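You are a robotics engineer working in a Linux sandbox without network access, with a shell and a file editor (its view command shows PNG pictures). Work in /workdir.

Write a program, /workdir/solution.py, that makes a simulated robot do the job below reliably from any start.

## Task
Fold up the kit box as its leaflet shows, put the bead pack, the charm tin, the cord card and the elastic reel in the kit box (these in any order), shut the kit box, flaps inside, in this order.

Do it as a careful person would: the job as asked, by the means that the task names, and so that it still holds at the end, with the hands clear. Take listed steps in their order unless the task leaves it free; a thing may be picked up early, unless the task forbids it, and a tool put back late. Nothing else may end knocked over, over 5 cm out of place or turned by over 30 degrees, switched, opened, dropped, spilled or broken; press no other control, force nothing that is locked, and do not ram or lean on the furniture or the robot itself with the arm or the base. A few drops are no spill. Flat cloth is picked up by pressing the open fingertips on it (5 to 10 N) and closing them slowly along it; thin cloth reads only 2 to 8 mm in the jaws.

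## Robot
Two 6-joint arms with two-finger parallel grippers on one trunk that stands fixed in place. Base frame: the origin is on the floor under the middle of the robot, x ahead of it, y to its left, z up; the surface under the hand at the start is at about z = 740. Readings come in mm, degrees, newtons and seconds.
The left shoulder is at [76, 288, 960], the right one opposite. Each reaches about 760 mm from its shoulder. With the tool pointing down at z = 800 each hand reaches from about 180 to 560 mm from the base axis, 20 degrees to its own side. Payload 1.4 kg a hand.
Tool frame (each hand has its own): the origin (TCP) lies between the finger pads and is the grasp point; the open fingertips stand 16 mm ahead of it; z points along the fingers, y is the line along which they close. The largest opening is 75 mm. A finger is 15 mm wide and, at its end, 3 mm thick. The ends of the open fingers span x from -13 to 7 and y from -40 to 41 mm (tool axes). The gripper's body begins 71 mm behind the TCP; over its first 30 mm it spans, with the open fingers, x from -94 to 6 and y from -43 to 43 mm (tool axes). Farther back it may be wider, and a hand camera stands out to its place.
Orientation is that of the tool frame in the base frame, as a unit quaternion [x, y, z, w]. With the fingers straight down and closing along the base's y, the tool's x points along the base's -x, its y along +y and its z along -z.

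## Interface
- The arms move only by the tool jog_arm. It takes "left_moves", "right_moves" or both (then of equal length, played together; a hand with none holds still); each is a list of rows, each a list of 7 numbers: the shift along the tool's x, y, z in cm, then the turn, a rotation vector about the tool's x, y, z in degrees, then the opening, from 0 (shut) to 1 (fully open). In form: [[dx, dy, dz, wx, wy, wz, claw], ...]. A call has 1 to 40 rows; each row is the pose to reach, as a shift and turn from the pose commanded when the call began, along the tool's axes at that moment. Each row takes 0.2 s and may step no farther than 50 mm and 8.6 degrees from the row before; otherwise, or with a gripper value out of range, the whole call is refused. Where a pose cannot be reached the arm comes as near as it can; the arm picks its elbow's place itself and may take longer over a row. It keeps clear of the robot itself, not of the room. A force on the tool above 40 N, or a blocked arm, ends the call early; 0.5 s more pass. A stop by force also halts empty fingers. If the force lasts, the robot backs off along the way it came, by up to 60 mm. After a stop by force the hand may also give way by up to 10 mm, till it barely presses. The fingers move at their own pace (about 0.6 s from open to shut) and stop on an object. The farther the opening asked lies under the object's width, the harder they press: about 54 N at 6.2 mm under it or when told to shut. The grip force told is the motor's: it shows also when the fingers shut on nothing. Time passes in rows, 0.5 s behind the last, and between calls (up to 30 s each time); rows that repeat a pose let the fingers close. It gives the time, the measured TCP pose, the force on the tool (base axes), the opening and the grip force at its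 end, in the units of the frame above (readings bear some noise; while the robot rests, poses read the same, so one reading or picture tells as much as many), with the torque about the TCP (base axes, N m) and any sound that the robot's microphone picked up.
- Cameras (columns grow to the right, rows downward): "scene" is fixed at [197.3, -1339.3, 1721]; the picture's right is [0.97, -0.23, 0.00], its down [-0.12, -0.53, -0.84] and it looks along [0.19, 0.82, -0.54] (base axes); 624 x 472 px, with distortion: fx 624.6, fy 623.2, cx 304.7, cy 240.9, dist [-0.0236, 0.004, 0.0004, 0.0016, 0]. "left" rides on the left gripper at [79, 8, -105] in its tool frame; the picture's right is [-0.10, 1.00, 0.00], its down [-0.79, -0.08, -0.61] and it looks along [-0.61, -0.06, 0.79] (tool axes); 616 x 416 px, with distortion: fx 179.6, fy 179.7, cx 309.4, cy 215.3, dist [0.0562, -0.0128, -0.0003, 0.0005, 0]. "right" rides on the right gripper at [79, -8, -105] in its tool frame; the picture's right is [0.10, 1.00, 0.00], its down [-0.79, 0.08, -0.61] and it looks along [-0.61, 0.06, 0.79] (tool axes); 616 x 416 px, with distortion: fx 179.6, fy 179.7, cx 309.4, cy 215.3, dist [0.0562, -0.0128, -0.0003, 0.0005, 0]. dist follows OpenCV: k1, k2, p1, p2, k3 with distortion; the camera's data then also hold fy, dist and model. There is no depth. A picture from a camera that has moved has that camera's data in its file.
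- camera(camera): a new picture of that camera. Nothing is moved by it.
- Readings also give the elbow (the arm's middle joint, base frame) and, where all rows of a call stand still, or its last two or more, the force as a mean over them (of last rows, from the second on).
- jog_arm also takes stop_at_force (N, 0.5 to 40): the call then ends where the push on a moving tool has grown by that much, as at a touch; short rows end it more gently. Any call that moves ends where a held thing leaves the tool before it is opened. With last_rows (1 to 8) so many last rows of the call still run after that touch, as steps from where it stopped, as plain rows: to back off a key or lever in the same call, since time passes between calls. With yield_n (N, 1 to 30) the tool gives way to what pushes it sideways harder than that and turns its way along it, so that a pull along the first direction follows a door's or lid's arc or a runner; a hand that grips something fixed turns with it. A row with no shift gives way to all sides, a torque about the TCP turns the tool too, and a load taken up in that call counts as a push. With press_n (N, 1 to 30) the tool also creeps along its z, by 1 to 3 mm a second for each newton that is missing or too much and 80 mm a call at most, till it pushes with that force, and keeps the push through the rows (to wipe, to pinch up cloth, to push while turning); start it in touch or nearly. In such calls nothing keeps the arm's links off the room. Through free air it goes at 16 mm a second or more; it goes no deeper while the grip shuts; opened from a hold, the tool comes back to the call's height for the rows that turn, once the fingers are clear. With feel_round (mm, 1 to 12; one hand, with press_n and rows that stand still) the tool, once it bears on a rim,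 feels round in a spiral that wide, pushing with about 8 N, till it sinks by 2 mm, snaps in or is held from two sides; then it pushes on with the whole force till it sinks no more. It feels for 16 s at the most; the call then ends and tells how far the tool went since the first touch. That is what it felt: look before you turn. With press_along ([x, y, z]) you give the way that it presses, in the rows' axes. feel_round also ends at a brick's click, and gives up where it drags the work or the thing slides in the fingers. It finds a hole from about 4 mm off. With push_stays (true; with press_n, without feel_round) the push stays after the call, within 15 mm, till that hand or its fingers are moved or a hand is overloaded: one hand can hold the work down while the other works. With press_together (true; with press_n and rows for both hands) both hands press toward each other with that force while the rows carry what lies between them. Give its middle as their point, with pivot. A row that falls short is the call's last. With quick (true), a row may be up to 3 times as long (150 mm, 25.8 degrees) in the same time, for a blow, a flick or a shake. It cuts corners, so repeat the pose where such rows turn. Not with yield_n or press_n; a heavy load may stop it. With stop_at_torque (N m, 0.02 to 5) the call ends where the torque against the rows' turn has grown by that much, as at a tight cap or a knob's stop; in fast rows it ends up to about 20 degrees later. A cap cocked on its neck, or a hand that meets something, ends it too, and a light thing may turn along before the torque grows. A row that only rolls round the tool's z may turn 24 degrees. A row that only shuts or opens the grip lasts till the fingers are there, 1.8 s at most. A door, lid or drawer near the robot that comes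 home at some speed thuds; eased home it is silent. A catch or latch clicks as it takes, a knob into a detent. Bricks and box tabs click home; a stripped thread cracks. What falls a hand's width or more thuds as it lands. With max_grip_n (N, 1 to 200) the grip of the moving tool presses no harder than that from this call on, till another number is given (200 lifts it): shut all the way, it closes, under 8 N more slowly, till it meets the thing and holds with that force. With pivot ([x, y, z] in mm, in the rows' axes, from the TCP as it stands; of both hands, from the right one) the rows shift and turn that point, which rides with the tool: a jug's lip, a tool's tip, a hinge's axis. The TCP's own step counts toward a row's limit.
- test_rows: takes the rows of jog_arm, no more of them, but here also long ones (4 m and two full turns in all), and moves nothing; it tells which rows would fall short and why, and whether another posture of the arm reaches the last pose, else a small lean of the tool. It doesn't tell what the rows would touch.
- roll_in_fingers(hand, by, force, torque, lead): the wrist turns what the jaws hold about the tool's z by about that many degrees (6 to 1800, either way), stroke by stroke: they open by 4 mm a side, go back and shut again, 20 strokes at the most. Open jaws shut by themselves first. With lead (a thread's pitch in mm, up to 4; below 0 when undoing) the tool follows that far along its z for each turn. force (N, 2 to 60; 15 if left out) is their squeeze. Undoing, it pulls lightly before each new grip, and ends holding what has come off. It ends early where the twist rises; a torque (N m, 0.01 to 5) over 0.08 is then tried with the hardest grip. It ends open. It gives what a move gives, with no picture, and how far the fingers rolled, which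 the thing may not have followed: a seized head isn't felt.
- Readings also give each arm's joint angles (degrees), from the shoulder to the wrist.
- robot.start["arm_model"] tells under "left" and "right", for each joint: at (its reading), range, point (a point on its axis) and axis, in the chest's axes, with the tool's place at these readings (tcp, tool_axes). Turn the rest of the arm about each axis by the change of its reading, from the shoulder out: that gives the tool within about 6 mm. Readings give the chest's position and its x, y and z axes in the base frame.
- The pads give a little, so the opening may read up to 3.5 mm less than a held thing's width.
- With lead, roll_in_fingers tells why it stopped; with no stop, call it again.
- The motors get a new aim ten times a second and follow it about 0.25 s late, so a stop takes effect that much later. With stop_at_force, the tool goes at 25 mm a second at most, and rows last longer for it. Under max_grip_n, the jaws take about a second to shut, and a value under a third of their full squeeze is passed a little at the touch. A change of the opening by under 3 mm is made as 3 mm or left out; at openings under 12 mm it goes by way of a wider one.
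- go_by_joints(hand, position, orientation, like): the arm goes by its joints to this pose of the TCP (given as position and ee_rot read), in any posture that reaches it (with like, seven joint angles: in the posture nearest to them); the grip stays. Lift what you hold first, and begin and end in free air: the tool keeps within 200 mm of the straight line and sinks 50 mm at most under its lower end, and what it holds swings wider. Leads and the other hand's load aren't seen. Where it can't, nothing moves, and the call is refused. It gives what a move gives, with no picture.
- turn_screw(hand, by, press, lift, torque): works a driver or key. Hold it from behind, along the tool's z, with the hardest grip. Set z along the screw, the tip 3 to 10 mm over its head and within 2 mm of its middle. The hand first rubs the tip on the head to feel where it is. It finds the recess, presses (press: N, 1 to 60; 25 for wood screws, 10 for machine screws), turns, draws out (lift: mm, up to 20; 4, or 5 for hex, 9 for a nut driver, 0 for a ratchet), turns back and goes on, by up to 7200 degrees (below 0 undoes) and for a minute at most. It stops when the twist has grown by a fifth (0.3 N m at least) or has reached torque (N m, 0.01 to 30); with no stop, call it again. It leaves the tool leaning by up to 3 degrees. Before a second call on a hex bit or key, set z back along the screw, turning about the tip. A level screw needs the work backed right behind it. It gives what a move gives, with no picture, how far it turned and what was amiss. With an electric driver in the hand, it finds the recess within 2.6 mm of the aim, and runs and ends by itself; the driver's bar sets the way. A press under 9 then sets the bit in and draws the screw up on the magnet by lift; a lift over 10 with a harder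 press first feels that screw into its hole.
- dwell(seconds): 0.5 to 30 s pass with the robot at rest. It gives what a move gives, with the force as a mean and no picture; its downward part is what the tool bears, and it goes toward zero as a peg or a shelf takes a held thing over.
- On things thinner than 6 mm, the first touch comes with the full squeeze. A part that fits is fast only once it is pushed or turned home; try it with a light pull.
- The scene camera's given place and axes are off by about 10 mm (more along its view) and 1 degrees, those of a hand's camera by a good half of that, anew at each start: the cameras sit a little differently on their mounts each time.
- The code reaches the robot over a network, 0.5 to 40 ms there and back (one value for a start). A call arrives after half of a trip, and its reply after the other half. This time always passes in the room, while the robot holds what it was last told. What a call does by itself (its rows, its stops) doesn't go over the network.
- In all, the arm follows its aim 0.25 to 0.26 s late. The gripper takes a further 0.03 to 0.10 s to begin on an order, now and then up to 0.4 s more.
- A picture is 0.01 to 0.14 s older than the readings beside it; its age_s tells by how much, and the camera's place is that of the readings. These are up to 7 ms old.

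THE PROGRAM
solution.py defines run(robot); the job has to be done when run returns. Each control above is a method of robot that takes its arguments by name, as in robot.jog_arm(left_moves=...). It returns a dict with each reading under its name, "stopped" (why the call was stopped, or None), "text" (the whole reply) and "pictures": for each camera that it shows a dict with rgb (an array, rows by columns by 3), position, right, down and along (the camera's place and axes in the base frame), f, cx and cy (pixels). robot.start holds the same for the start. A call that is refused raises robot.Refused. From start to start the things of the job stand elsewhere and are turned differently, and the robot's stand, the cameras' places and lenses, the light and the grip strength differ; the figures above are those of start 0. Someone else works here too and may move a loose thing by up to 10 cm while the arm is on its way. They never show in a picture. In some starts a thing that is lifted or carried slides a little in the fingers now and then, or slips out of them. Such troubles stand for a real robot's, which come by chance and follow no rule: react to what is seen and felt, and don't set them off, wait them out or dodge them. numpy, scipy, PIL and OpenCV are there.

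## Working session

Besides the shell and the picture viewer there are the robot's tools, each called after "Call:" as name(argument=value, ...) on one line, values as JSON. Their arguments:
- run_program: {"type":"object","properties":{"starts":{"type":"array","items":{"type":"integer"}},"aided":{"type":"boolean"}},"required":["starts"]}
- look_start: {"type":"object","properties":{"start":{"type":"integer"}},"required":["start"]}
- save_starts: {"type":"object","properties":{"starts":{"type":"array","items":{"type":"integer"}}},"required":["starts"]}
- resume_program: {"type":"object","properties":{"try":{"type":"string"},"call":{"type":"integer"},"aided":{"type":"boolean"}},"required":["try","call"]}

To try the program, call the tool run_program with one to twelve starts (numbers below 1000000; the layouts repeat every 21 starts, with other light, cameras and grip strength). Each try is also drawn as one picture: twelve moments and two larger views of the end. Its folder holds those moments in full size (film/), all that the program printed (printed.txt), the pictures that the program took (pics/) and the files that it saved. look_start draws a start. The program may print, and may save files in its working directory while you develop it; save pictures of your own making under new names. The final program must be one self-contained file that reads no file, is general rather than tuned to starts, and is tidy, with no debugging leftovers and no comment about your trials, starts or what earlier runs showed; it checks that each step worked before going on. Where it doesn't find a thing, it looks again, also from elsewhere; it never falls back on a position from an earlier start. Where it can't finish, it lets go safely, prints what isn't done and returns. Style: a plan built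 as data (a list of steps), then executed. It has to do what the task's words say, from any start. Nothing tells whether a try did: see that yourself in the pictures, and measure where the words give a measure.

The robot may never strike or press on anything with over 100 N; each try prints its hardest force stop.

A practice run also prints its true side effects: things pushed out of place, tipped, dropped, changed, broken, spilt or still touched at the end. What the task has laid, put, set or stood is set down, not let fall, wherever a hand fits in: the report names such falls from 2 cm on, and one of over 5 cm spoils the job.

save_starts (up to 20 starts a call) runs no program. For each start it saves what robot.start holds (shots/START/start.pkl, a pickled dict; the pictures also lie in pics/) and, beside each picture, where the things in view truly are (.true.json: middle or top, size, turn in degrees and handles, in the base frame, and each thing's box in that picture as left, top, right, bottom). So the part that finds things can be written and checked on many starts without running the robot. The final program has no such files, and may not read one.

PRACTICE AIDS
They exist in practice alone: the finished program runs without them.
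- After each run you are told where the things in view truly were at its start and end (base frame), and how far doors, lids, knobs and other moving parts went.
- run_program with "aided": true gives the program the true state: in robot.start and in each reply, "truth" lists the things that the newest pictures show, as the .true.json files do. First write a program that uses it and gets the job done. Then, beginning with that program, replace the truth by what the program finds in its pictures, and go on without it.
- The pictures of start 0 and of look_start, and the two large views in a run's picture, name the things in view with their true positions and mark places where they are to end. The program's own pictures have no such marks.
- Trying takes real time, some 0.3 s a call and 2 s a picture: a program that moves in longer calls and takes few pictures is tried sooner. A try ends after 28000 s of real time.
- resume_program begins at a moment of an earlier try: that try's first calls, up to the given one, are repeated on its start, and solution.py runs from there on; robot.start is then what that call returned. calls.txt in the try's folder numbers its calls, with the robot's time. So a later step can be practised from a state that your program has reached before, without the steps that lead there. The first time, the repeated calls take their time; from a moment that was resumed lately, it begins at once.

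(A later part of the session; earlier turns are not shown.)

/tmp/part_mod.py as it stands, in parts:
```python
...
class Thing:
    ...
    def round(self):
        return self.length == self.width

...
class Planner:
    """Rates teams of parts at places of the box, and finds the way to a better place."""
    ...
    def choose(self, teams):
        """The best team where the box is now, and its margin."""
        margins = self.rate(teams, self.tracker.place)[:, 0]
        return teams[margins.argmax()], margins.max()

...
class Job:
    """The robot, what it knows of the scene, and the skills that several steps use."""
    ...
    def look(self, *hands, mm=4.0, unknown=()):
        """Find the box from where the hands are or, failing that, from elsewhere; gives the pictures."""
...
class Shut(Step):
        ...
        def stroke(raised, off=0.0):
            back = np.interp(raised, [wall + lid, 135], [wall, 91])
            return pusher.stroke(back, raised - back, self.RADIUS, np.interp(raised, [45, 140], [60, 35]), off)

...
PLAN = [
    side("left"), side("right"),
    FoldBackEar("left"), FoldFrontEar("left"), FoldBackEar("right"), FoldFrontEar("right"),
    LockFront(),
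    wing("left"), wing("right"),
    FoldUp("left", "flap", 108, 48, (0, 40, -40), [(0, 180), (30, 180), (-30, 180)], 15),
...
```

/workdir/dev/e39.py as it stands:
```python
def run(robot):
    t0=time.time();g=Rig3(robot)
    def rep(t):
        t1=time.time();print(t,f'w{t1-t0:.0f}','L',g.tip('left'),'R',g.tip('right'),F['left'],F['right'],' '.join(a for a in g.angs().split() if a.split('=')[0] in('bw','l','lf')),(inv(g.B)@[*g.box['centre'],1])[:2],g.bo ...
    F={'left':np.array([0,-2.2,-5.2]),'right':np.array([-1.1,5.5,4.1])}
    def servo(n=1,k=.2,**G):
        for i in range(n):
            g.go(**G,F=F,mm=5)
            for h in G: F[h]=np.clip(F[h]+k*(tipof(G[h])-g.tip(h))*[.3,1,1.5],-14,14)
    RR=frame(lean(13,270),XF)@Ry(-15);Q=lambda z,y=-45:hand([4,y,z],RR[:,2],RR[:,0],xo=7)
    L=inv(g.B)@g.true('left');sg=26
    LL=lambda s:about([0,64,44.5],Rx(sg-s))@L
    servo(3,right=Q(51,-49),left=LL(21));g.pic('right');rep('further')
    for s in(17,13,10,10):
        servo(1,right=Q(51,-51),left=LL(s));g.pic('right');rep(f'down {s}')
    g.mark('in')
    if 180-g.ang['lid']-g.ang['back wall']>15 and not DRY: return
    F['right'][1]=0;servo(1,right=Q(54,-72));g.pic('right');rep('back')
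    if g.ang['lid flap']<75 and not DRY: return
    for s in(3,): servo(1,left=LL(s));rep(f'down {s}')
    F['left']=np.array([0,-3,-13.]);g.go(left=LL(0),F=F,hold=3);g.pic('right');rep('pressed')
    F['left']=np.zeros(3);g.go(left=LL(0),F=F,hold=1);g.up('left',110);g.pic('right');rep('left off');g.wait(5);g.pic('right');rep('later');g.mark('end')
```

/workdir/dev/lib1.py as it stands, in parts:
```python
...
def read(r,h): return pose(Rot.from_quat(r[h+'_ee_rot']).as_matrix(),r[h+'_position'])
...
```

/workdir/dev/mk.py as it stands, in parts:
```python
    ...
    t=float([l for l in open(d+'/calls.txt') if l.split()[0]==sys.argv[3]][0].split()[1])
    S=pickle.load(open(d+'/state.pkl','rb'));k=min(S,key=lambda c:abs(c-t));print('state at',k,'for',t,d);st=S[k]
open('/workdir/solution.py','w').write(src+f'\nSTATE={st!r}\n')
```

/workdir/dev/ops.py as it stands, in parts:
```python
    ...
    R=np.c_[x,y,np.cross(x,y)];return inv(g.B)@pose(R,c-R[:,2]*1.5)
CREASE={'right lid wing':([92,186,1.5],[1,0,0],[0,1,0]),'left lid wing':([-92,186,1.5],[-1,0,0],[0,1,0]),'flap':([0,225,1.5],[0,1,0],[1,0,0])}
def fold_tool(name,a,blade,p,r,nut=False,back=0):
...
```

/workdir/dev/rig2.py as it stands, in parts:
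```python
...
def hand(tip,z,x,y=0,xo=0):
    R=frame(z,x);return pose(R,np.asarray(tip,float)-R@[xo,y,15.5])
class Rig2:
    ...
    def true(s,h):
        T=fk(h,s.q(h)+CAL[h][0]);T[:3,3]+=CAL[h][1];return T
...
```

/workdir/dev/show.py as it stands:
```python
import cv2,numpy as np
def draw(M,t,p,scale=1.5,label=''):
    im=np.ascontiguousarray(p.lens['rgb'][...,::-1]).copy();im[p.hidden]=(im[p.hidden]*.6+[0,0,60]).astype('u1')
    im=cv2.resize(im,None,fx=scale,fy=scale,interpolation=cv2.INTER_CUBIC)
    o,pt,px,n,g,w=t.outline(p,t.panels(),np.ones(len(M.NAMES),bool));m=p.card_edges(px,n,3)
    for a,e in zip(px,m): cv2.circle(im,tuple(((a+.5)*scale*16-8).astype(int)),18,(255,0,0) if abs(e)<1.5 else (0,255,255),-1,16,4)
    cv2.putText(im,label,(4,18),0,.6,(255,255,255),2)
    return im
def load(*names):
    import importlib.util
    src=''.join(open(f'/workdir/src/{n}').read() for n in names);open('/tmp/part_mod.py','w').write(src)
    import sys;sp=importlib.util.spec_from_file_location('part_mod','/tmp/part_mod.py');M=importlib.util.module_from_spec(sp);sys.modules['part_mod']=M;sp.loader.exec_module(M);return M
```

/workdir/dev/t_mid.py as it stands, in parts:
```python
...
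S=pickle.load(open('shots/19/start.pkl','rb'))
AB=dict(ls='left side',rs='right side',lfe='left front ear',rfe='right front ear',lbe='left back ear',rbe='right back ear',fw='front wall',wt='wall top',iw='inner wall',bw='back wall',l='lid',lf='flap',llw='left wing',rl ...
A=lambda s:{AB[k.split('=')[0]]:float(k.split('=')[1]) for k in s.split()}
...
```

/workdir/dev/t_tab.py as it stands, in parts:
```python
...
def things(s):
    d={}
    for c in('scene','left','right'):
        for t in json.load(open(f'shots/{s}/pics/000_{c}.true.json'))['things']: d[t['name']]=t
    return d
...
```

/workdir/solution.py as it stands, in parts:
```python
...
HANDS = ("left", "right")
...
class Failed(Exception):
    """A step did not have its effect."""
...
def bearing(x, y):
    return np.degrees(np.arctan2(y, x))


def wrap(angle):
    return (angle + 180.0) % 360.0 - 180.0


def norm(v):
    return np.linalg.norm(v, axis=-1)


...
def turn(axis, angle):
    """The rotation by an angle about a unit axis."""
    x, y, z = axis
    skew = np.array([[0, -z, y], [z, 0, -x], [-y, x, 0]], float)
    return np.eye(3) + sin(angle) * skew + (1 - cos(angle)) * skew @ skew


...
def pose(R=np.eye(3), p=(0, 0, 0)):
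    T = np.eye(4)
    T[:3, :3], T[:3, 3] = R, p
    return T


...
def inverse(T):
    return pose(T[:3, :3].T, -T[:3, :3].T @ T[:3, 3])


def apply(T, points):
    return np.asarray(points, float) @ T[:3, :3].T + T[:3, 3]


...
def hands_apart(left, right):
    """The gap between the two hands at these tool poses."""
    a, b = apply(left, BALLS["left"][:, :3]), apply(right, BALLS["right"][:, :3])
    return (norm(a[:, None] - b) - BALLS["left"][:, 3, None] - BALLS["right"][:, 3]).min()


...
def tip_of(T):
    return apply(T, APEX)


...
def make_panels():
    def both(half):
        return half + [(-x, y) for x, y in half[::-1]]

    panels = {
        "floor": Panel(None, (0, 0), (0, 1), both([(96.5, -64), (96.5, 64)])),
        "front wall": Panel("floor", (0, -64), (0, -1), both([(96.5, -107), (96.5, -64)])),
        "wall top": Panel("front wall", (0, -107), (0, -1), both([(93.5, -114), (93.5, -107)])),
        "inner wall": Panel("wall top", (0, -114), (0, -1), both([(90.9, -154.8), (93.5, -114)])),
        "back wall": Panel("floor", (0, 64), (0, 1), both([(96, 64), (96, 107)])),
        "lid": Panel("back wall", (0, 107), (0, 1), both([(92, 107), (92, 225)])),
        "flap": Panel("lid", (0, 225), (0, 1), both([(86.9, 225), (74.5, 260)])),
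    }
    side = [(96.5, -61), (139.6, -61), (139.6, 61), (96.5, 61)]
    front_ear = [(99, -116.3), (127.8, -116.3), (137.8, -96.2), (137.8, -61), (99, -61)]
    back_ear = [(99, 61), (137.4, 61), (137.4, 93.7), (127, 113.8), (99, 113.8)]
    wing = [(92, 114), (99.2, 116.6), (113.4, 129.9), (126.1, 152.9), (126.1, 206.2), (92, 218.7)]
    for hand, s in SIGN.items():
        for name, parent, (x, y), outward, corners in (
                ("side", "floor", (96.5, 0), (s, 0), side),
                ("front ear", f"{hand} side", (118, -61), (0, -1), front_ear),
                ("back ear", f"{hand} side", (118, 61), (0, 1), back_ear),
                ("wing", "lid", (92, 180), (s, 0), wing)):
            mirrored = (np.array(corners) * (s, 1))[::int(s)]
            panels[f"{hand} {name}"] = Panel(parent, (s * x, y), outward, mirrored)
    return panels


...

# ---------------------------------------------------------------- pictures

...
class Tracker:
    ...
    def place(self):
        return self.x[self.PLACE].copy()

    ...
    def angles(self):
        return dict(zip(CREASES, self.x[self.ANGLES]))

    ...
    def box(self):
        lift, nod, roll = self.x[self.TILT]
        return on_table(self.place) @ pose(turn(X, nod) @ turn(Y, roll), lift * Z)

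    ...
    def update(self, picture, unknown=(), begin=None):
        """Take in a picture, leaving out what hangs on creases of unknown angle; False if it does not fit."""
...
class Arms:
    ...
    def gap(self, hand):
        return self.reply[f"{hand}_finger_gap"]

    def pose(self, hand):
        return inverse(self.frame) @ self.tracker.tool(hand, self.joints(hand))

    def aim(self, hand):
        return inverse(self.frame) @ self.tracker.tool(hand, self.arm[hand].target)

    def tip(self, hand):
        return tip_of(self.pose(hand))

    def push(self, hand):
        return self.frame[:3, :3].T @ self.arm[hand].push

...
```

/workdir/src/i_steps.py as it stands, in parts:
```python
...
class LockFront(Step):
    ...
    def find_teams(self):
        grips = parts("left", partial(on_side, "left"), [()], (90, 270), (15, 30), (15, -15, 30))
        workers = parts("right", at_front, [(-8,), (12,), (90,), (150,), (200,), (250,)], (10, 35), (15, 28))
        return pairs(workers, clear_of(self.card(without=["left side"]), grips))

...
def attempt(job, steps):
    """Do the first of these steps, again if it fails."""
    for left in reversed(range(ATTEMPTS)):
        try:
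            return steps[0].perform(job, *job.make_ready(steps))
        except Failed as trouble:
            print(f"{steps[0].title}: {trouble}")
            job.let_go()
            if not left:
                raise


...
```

```bash
cd /workdir && (timeout 560 python3 dev/t_plan.py 3 4 5 6 7 8 9 10 > /tmp/p1.txt & timeout 560 python3 dev/t_plan.py 11 12 13 14 15 16 17 18 > /tmp/p2.txt; wait); cat /tmp/p1.txt /tmp/p2.txt
```

```text
3 >480,115,-31 ls9 >450,115,-46 rs9 lbe10 lfe10 >390,130,-83 rbe11 rfe11 >405,160,-1 lfw10 >315,55,-91 lw11 rw9 >360,85,-16 f10 l11 bp11 cc10 ct11 er11 shut10 22s
4 >456,137,-46 ls10 rs8 lbe10 lfe10 >381,137,-83 rbe11 rfe11 >381,182,-8 lfw10 >351,-12,-68 lw10 rw9 >381,47,-16 f10 l11 bp11 cc11 ct11 er11 shut11 18s
5 ls10 >410,203,-68 rs10 lbe10 lfe10 >380,173,-83 rbe10 rfe11 >350,218,-16 **lfw2** >365,113,-61 lw9 >365,278,-151 **rw-17** >365,98,-8 f10 l11 bp11 cc11 ct11 er11 shut11 22s
6 ls11 >416,200,-65 rs10 lbe10 lfe10 >386,155,-88 rbe11 rfe11 >386,5,-28 lfw9 lw9 >326,140,-88 **rw-36** >371,110,1 f10 l11 bp11 cc10 ct11 er10 shut11 16s
7 ls10 >467,231,-50 **rs-1** lbe9 lfe9 >452,171,-103 rbe10 rfe10 >467,216,1 **lfw-30** >422,141,-95 lw10 >422,126,-88 **rw-83** >527,156,16 >587,96,54 f7 l5 bp10 cc7 ct10 er10 >482,171,16 shut11 23s
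8 ls11 rs9 >409,69,-87 lbe11 lfe10 rbe11 rfe10 >409,129,-27 lfw10 >334,24,-72 lw10 rw8 >379,54,-27 f9 l11 bp11 cc9 ct11 er9 shut10 13s
9 ls9 >449,28,-84 rs11 lbe11 lfe10 rbe11 rfe10 >434,-1,-39 lfw10 lw9 >389,-46,-84 rw9 >434,-46,-24 f9 l11 bp11 cc9 ct11 er9 shut11 13s
10 ls11 >426,45,-82 rs11 lbe11 lfe10 rbe11 rfe10 >441,135,-22 lfw10 >411,45,-75 lw10 >381,0,-82 **rw3** >426,0,-7 f10 l11 bp11 cc11 ct11 er10 shut11 17s
11 >423,130,13 >412,119,6 >412,119,-53 ls5 rs10 lbe10 lfe10 >397,104,-76 rbe10 rfe10 >367,194,-16 lfw10 >367,104,-53 lw9 >367,194,-151 rw6 >382,59,-16 f10 l11 bp11 cc11 ct11 er10 shut11 32s
12 ls11 >461,161,-63 rs10 lbe10 lfe10 >401,116,-85 rbe11 rfe11 >416,161,11 lfw9 >401,101,-85 lw10 >371,56,-93 **rw-18** >416,56,-10 f10 l11 bp11 cc10 ct11 er11 shut11 20s
13 >460,26,-20 ls9 >400,41,-80 rs11 lbe11 lfe11 rbe11 rfe10 >370,56,-28 lfw8 lw9 >355,-33,-73 rw10 >370,-33,-20 f10 l11 bp11 cc11 ct11 er11 shut10 18s
14 >401,44,65 ls9 >401,29,-32 **rs-7** lbe10 lfe10 >371,-15,72 **rbe-22** >416,44,-9 **rfe-18** >416,104,-2 lfw10 >416,0,-17 lw9 >401,-45,-32 **rw-124** f9 >416,-30,-24 l11 **bp-2** cc11 ct11 er11 shut11 19s
15 >427,129,9 >427,129,2 >427,129,-42 >397,129,-80 ls11 rs10 lbe11 lfe10 rbe10 rfe10 >412,39,-35 lfw7 lw7 >352,-20,-72 rw10 >382,-20,-27 f9 l11 bp9 cc11 ct11 er11 shut10 34s
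16 ls10 >405,184,-73 rs9 lbe10 lfe9 >360,199,-88 rbe10 rfe10 >345,240,-5 >345,240,16 **lfw-3** >360,120,-50 >360,105,-58 lw9 >345,270,-148 **rw-20** >345,105,-5 f10 l11 bp10 cc11 ct11 er11 shut10 27s
17 >471,167,-33 ls9 >441,152,-55 rs10 lbe10 lfe10 >396,137,-85 rbe11 rfe11 >381,197,11 lfw10 >366,92,-48 lw9 >351,227,-153 rw8 >381,77,-25 f9 l11 bp10 cc10 ct11 er11 shut11 27s
18 ls11 rs11 lbe11 lfe10 rbe11 rfe10 >419,124,-25 lfw10 >329,19,-85 lw11 rw10 >374,19,-18 f10 l11 bp11 cc11 ct11 er11 shut11 10s
```

View /workdir/v/lay.png

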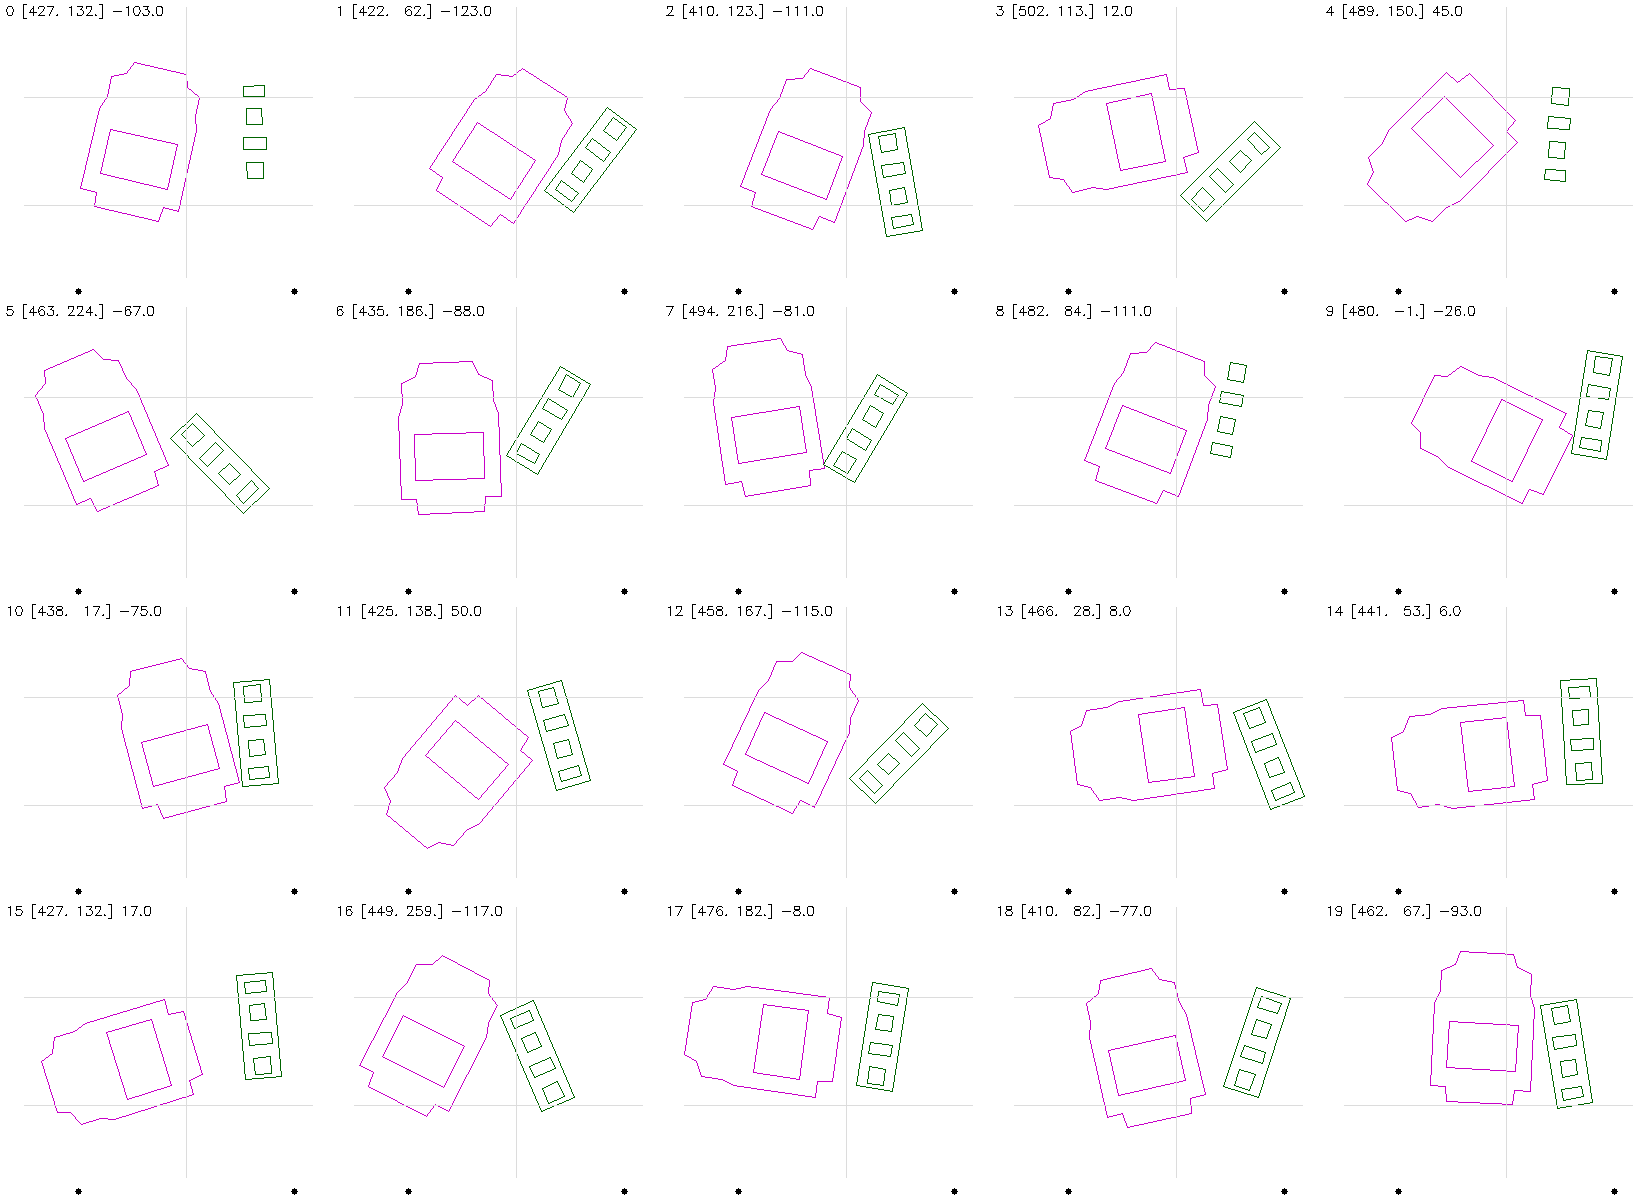

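```bash
cd /workdir && cat dev/rig2.py | head -80; head -20 runs/043_start19/calls.txt; ls runs/045_start1 runs/045_start1/pics; python3 -c "
import json,glob
d=json.load(open(sorted(glob.glob('shots/19/pics/*scene*.true.json'))[0]))
print(json.dumps(d)[:2500])"
```

```text
CAL={'left':([-0.2,-0.3,1.6,0.9,1.7,1.0],[11.1,-4.9,1.7]),'right':([1.0,0.6,-0.5,5.2,1.4,2.3],[23.8,-4.9,-2.5])}
BAND=np.array([.22,.8,.55,.4,.5,.35]);KP=np.array([80,80,80,40,10,10.])
HANDS=('left','right')
def hand(tip,z,x,y=0,xo=0):
    R=frame(z,x);return pose(R,np.asarray(tip,float)-R@[xo,y,15.5])
class Rig2:
    def __init__(s,robot):
        s.robot=robot;s.r=robot.start;s.cmd={h:read(s.r,h) for h in HANDS};s.claw={h:min(1,s.r[h+'_finger_gap']/75) for h in HANDS}
        s.B=pose(Rz(-93),[462,67,740]);s.aim={h:s.true(h) for h in HANDS};s.lean={h:np.zeros(6) for h in HANDS};s.F={h:np.zeros(3) for h in HANDS};s.ang={};s.off={h:np.zeros(6) for h in HANDS}
        s.see()
    def bad(s,h,q):
        if not getattr(s.robot,'dry',0): raise Exception(f'unreachable {h} {q}')
        print('  UNREACHABLE',h,q)
    def see(s):
        for t in s.r.get('truth',[]):
            if 'now' in t: s.ang[t['name'][8:]]=t['now']
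            if t['name']=='kit box': s.box=t
            s.things={**getattr(s,'things',{}),t['name']:t}
    def q(s,h): return ik(h,read(s.r,h))
    def true(s,h):
        T=fk(h,s.q(h)+CAL[h][0]);T[:3,3]+=CAL[h][1];return T
    def toq(s,h,T):
        T=T.copy();T[:3,3]-=CAL[h][1];return ik(h,T)-CAL[h][0]
    def ff(s,h,q,F):
        T,P,A=chain(h,q);tip=(T@[0,0,15,1])[:3];return np.degrees((np.cross((tip-P)/1000,F)*A).sum(1)/KP)
    def go(s,mm=30,deg=6,claw={},F={},opt={},hold=0,**goals):
        """goals: box-frame poses or lists; F: force the hand exerts, box frame"""
        goals={h:[s.B@T for T in (G if isinstance(G,list) else [G])] for h,G in goals.items()};m=max(map(len,goals.values()))
        goals={h:[s.aim[h]]+G+G[-1:]*(m-len(G)) for h,G in goals.items()};P={h:[] for h in goals}
        for k in range(m):
            n=1
            for h,G in goals.items():
                D=inv(G[k])@G[k+1];n=max(n,int(np.ceil(max(np.linalg.norm(D[:3,3])/mm,np.linalg.norm(rotvec(D[:3,:3]))/deg))))
            for h,G in goals.items(): P[h]+=[between(G[k],G[k+1],(i+1)/n) for i in range(n)]
        Q={};n=len(P[h]);at=lambda k,i:P[k][i] if k in P else s.aim[k]
        d=min((gap_between(at('left',i),at('right',i)) for i in range(n)),key=lambda t:t[0])
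        if d[0]<5: print('  HANDS CLOSE',d)
        for k in P:
            b=np.array([balls(k,T) for T in P[k]]);near=(b[:,:11,0]-b[:,:11,3]).min();low=(b[:,:11,2]-b[:,:11,3]).min()-740
            if near<185 or low<26: print('  BODY',k,'x',round(near),'z',round(low))
        for h in P:
            P[h]+=P[h][-1:]*hold;prev=s.toq(h,s.aim[h]);Q[h]=[];F1=s.B[:3,:3]@F.get(h,np.zeros(3))
            for i,T in enumerate(P[h]):
                q=s.toq(h,T);sl=np.minimum(q-LIM[:,0],LIM[:,1]-q);sl[2]=q[2]-BEND-8
                if sl.min()<0: s.bad(h,q)
                s.lean[h]=np.clip(s.lean[h]+(q-prev)/.25,-1,1);prev=q;w=min(1,(i+1)/2)
                Q[h].append(q+s.lean[h]*BAND+s.ff(h,q,F1*w+s.F[h]*(1-w)))
            s.aim[h]=P[h][-1];s.F[h]=F1
        s.claw.update(claw);return s.play(Q,opt)
    def play(s,Q,opt={}):
        s.qc=getattr(s,'qc',{});P={h:[fk(h,q) for q in L] for h,L in Q.items()};prev=dict(s.cmd);R={h:[] for h in P}
        for i in range(len(next(iter(P.values())))):
            n=1
            for h in P:
                D=inv(prev[h])@P[h][i];n=max(n,int(np.ceil(max(np.linalg.norm(D[:3,3])/48,np.linalg.norm(rotvec(D[:3,:3]))/8.4))))
            for h in P: R[h]+=[between(prev[h],P[h][i],(k+1)/n) for k in range(n)];prev[h]=P[h][i];s.qc[h]=Q[h][-1]
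        a=0
        while a<len(R[h]):
            kw={}
            for h,L in R.items():
                I=inv(s.cmd[h]);kw[h+'_moves']=[[*map(float,(I@T)[:3,3]/10),*map(float,rotvec((I@T)[:3,:3])),float(s.claw[h])] for T in L[a:a+40]];s.cmd[h]=L[a:a+40][-1]
            s.r=s.robot.jog_arm(**kw,**opt);s.see()
            extra=[l for l in s.r['text'].split('\n') if not l.startswith(('left_','right_','chest','clock','left joints','right joints'))]
            if extra: print('  !!',extra)
            m=[l for l in extra if 'left the tool' in l]
            if m:
                for h in R: s.cmd[h]=read(s.r,h)
                k=int(m[0].split('row ')[1].split()[0]);a0=a;a=min(a+max(k-2,0),len(R[h])-1)
                for h in R:
                    D=inv(s.cmd[h])@R[h][a];R[h][a:a]=[between(s.cmd[h],R[h][a],f) for f in(.25,.5,.75)]
                continue
            if s.r['stopped'] or any('short' in l for l in extra):
                for h in R: s.cmd[h]=read(s.r,h);s.aim[h]=s.true(h);s.F[h]=np.zeros(3)
                break
            a+=40
        return s.r
    def settle(s,*hs,n=2):
        for _ in range(n):
            Q={}
            for h in hs:
1 2.4 s jog_arm
2 3.3 s jog_arm
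3 4.2 s jog_arm
4 7.1 s jog_arm
5 7.9 s jog_arm
6 9.0 s jog_arm
7 10.9 s jog_arm
8 13.0 s jog_arm
9 14.4 s jog_arm
10 15.3 s jog_arm
11 16.4 s jog_arm
12 17.1 s jog_arm
13 18.3 s jog_arm
14 19.4 s jog_arm
15 20.5 s jog_arm
16 23.4 s jog_arm
17 24.8 s jog_arm
18 25.9 s jog_arm
19 26.8 s jog_arm
20 27.8 s jog_arm
runs/045_start1:
calls.txt
film
film.png
log.pkl
log.txt
pics
printed.txt
solution.py

runs/045_start1/pics:
000_left.json
000_left.png
000_right.json
000_right.png
000_scene.json
000_scene.png
002_left.json
002_left.png
003_right.json
003_right.png
009_left.json
009_left.png
010_right.json
010_right.png
016_left.json
016_left.png
017_right.json
017_right.png
019_left.json
019_left.png
020_right.json
020_right.png
{"time_s": 0.0, "things": [{"name": "kit box", "centre": [462.0, 67.0, 741.0], "size": [193.0, 128.0, 3.0], "yaw": -93.0, "tilt": 0, "foot_top_z": [740.0, 743.0], "box": [253, 269, 389, 386]}, {"name": "bead pack", "centre": [333.0, -183.0, 754.0], "size": [58.0, 30.0, 17.0], "yaw": -81.0, "tilt": 0, "foot_top_z": [746.0, 763.0], "box": [442, 226, 464, 257]}, {"name": "kit box inside", "top": [464.0, 67.0, 743.0], "size": [166.0, 91.0], "yaw": -93.0}, {"name": "charm tin", "centre": [402.0, -173.0, 754.0], "size": [43.0, 43.0, 17.0], "yaw": -81.0, "tilt": 0, "foot_top_z": [746.0, 763.0], "box": [400, 223, 426, 245]}, {"name": "cord card", "centre": [476.0, -162.0, 754.0], "size": [62.0, 32.0, 17.0], "yaw": -81.0, "tilt": 0, "foot_top_z": [746.0, 763.0], "box": [359, 212, 382, 240]}, {"name": "elastic reel", "centre": [550.0, -151.0, 754.0], "size": [46.0, 46.0, 16.0], "yaw": -81.0, "tilt": 0, "foot_top_z": [746.0, 762.0], "box": [316, 208, 342, 230]}, {"name": "beige goods board", "centre": [442.0, -167.0, 743.0], "size": [100.0, 290.0, 6.0], "yaw": -81.0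, "tilt": 0, "foot_top_z": [740.0, 746.0], "box": [302, 204, 474, 271]}, {"name": "kit box inner wall", "centre": [327.0, 74.0, 741.0], "handles": [[314.0, 75.0, 741.0]], "moves": "turns", "axis": [0.06, 1.0, 0.0], "pivot": [348.0, 73.0, 741.0], "now": 0.0, "shut_open": [90.0, 0.0], "box": [368, 308, 443, 411]}, {"name": "kit box wall top", "centre": [351.0, 73.0, 741.0], "moves": "turns", "axis": [0.06, 1.0, 0.0], "pivot": [355.0, 73.0, 741.0], "now": -0.0, "shut_open": [90.0, 0.0], "box": [364, 306, 418, 400]}, {"name": "kit box front wall", "centre": [376.0, 72.0, 741.0], "moves": "turns", "axis": [0.06, 1.0, 0.0], "pivot": [398.0, 70.0, 741.0], "now": -0.0, "shut_open": [90.0, 0.0], "box": [333, 296, 416, 400]}, {"name": "kit box right front ear", "centre": [367.0, -46.0, 741.0], "handles": [[347.0, -41.0, 741.0]], "moves": "turns", "axis": [0.06, 1.0, 0.0], "pivot": [394.0, -48.0, 741.0], "now": -0.0, "shut_open": [90.0, 0.0], "box": [388, 279, 427, 307]}, {"name": "kit box left front ear", "centre": [381.0, 190.0, 741.0], "handles": [[360.0, 182.0, 741.0]], "moves": "turns", "axis": [0.06, 1.0, 0.0], "pivot": [408.0, 189.0, 741.0], "now": -0.0, "shut_open": [90.0, 0.0], "box": [317, 386, 368, 421]}, {"name": "kit box right side", "centre": [455.0, -51.0, 741.0], "moves": "turns", "axis": [-1.0, 0.06, 0.0], "pivot": [456.0, -30.0, 741.0], "now": 0.0, "shut_open": [90.0, 0.0], "box": [319, 254, 398, 29
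```

```bash
cd /workdir && cat > dev/wrap.py <<'E'


# ================================================================ development wrapper
import pickle, sys, time, traceback
np.set_printoptions(precision=0, suppress=True, linewidth=200)
LOG = open("log.txt", "w", buffering=1)
SHORT = {"left side": "LS", "right side": "RS", "left front ear": "lfe", "right front ear": "rfe", "left back ear": "lbe",
         "right back ear": "rbe", "front wall": "fw", "wall top": "wt", "inner wall": "iw", "back wall": "bw", "lid": "lid",
         "lid flap": "flap", "flap": "flap", "left lid wing": "lw", "right lid wing": "rw", "left wing": "lw", "right wing": "rw"}


def log(*a):
    print(*a, file=LOG)


def vec(v):
    return ",".join(f"{x:.0f}" for x in np.asarray(v, float) + 0.0).replace("-0,", "0,")


class Spy:
    def __init__(s, robot):
        s.robot, s.start, s.Refused, s.n, s.job = robot, robot.start, robot.Refused, 0, None
        s.things, s.ang, s.shown, s.ref, s.clock = {}, {}, {}, None, 0
        s.see(robot.start)

    def see(s, r):
        for t in r.get("truth", []):
            s.things[t["name"]] = t
            if "now" in t and t["name"][8:] in SHORT:
                s.ang[SHORT[t["name"][8:]]] = t["now"]

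    def truebox(s):
        t = s.things.get("kit box")
        return t and pose(turn(Z, t["yaw"]), t["centre"])

    def __getattr__(s, name):
        def call(**k):
            r = getattr(s.robot, name)(**k)
            s.n += 1
            s.see(r)
            s.clock = r.get("clock", s.clock)
            if name != "camera":
                s.note(name, k, r)
            return r
        return call

    def note(s, name, k, r):
        a = s.job.arms
        st = [f for f in traceback.extract_stack() if f.name not in ("call", "note", "send", "run", "go", "braced", "attempt", "spied", "<lambda>")]
        who = "/".join(f.name[:9] + (str(f.lineno) if f.name == "perform" else "") for f in st[-2:])
        old, a.reply = a.reply, r
        txt = ""
        for h in HANDS:
            if h + "_moves" in k or norm(a.arm[h].push) > 0:
                e = a.tip(h) - tip_of(a.aim(h))
                txt += f" {h[0].upper()}({vec(a.tip(h))})e({vec(e)})" + (f"F({vec(a.push(h))})" if norm(a.arm[h].push) > 0.1 else "") + (f"g{a.gap(h):.0f}" if a.gap(h) > 1 else "")
        d = hands_apart(a.pose("left"), a.pose("right"))
        a.reply = old
        if d < 8:
            txt += f" CLOSE{d:.0f}"
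        for n, v in s.ang.items():
            if abs(v - s.shown.get(n, 0)) > 1.5:
                txt += f" {n}={v:.0f}"
                s.shown[n] = v
        B = s.truebox()
        if B is not None and s.ref is not None:
            D = inverse(a.frame) @ s.ref @ B
            dy = bearing(*D[:2, 0])
            if norm(D[:3, 3]) > 2.5 or abs(dy) > 1.5 or s.things["kit box"].get("tilt", 0) > 1:
                txt += f" box({vec(D[:3, 3])};{dy:.0f};t{s.things['kit box'].get('tilt', 0):.0f})"
        extra = [l for l in r["text"].split("\n") if l and not l.startswith(("left_", "right_", "chest", "clock", "left joints", "right joints"))]
        log(f"{s.n} {s.clock:.0f}s {who}{txt}", *(["!!", extra] if extra else []))


def plain(job, spy, index):
    arms = {k: v for k, v in job.arms.__dict__.items() if k not in ("robot", "tracker", "arm", "reply")}
    return pickle.dumps(dict(tracker=job.tracker.__dict__, table=job.table.__dict__, arms=arms, arm={h: a.__dict__ for h, a in job.arms.arm.items()},
                             reply={k: v for k, v in job.arms.reply.items() if k not in ("pictures", "arm_model")},
                             job={k: v for k, v in job.__dict__.items() if k not in ("tracker", "arms", "table", "planner")},
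                             spy={k: v for k, v in spy.__dict__.items() if k not in ("robot", "start", "Refused", "job")}, index=index))


def restored(spy, state):
    S = pickle.loads(state)
    def make(cls, d):
        o = cls.__new__(cls); o.__dict__.update(d); return o
    job = make(Job, S["job"])
    job.tracker, job.table = make(Tracker, S["tracker"]), make(Table, S["table"])
    job.arms = make(Arms, {**S["arms"], "robot": spy, "tracker": job.tracker, "reply": S["reply"], "arm": {h: make(Arm, d) for h, d in S["arm"].items()}})
    job.planner = Planner(job.tracker, job.table)
    spy.__dict__.update(S["spy"])
    return job, S["index"]


def after(cls, name, then):
    inner = getattr(cls, name)
    def spied(self, *a, **k):
        r = inner(self, *a, **k)
        then(self, r, *a, **k)
        return r
    setattr(cls, name, spied)


real_run = run


def run(robot):
    spy, states, t0 = Spy(robot), {}, time.time()

    def snap(job, step):
        states[spy.n] = plain(job, spy, PLAN.index(step))
        pickle.dump(states, open("state.pkl", "wb"))

    def looked(job, ok, pictures, *a, **k):
        t, B, txt = job.tracker, spy.truebox(), ""
        if ok and B is not None:
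            if spy.ref is not None:
                D = inverse(job.arms.frame) @ spy.ref @ B
                txt = f"off({vec(D[:3, 3])};{bearing(*D[:2, 0]):.1f})"
            spy.ref = job.arms.frame @ inverse(B)
        log(f"   look@{spy.n} {'ok' if ok else 'BAD'} n{len(pictures)} fit{vec(t.last_fit)} place({vec(t.place)}) {txt}")

    def measured(job, angles, *scans):
        log("   measured", " ".join(f"{SHORT[n]}={v:.0f}" + (f"({spy.ang[SHORT[n]]:.0f})" if SHORT[n] in spy.ang else "") for n, v in angles.items() if abs(v) > 3 or abs(spy.ang.get(SHORT[n], 0)) > 3))

    def ready(job, team, steps):
        log(f"   team@{spy.n}", [(p.hand[0], [a if isinstance(a, str) else np.round(a).astype(int).tolist() for a in p.stroke.args]) for p in team], f"margin {job.planner.choose([team])[1]:.0f}")
        snap(job, steps[0])

    def spotted(job, place, name, *a, **k):
        t = spy.things.get(name)
        log(f"   spot {name}", None if place is None else vec(place), f"true {vec([*apply(spy.ref, t['centre'])[:2], t['yaw'] + bearing(*spy.ref[:2, 0])])}" if t and spy.ref is not None else "")

    after(Job, "take_in", looked); after(Job, "measure", measured); after(Job, "make_ready", ready); after(Job, "spot", spotted)
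    after(Planner, "leg", lambda p, r, grips, path: log("   slide", vec(r[1][0]), "->", vec(r[1][-1]), "of", vec(path[-1]), [q.stroke.args for q in r[0]]))
    inner_attempt, inner_init, inner_failed = attempt, Job.__init__, Failed.__init__

    def spied_attempt(job, steps):
        if PLAN.index(steps[0]) >= STOP:
            raise KeyboardInterrupt
        log(f"== {PLAN.index(steps[0])} {steps[0].title} @{spy.n} {spy.clock:.0f}s real {time.time() - t0:.0f}s")
        snap(job, steps[0])
        return inner_attempt(job, steps)

    def init(job, robot):
        spy.job = job
        if STATE:
            other, index = restored(spy, STATE)
            job.__dict__.update(other.__dict__)
            job.survey = lambda: None
            global SKIP
            SKIP = index
        else:
            inner_init(job, robot)

    def failed(e, *a):
        inner_failed(e, *a)
        log("   FAILED", *a)

    Job.__init__, Failed.__init__ = init, failed
    globals()["attempt"] = lambda job, steps: PLAN.index(steps[0]) < SKIP or (job.__dict__.pop("survey", 0), spied_attempt(job, steps))
    try:
        real_run(spy)
    except KeyboardInterrupt:
        pass
    except Exception:
        log(traceback.format_exc())
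        print(traceback.format_exc()[-400:])
    log(f"== end @{spy.n} {spy.clock:.0f}s real {time.time() - t0:.0f}s", spy.ang)


SKIP = 0
E
cat > dev/b.py <<'E'
"b.py [stop=N] [tries=N] [from=RUN:START:CALL] [patch=file]: build solution.py with the dev wrapper"
import sys,glob,pickle
o=dict(a.split('=') for a in sys.argv[1:])
src=''.join(open(f).read() for f in sorted(glob.glob('/workdir/src/*.py')))
if 'patch' in o: src+='\n\n'+open('/workdir/dev/'+o['patch']).read()
st=None
if 'from' in o:
    r,s,c=map(int,o['from'].split(':'));S=pickle.load(open(f'/workdir/runs/{r:03d}_start{s}/state.pkl','rb'));st=S[c]
src+=open('/workdir/dev/wrap.py').read()+f"STOP={o.get('stop',99)}\nSTATE={st!r}\n"+(f"ATTEMPTS={o['tries']}\n" if 'tries' in o else '')
open('/workdir/solution.py','w').write(src)
E
python3 dev/b.py stop=7 tries=2 && python3 -c "import solution"
```

```text
(no output)
```

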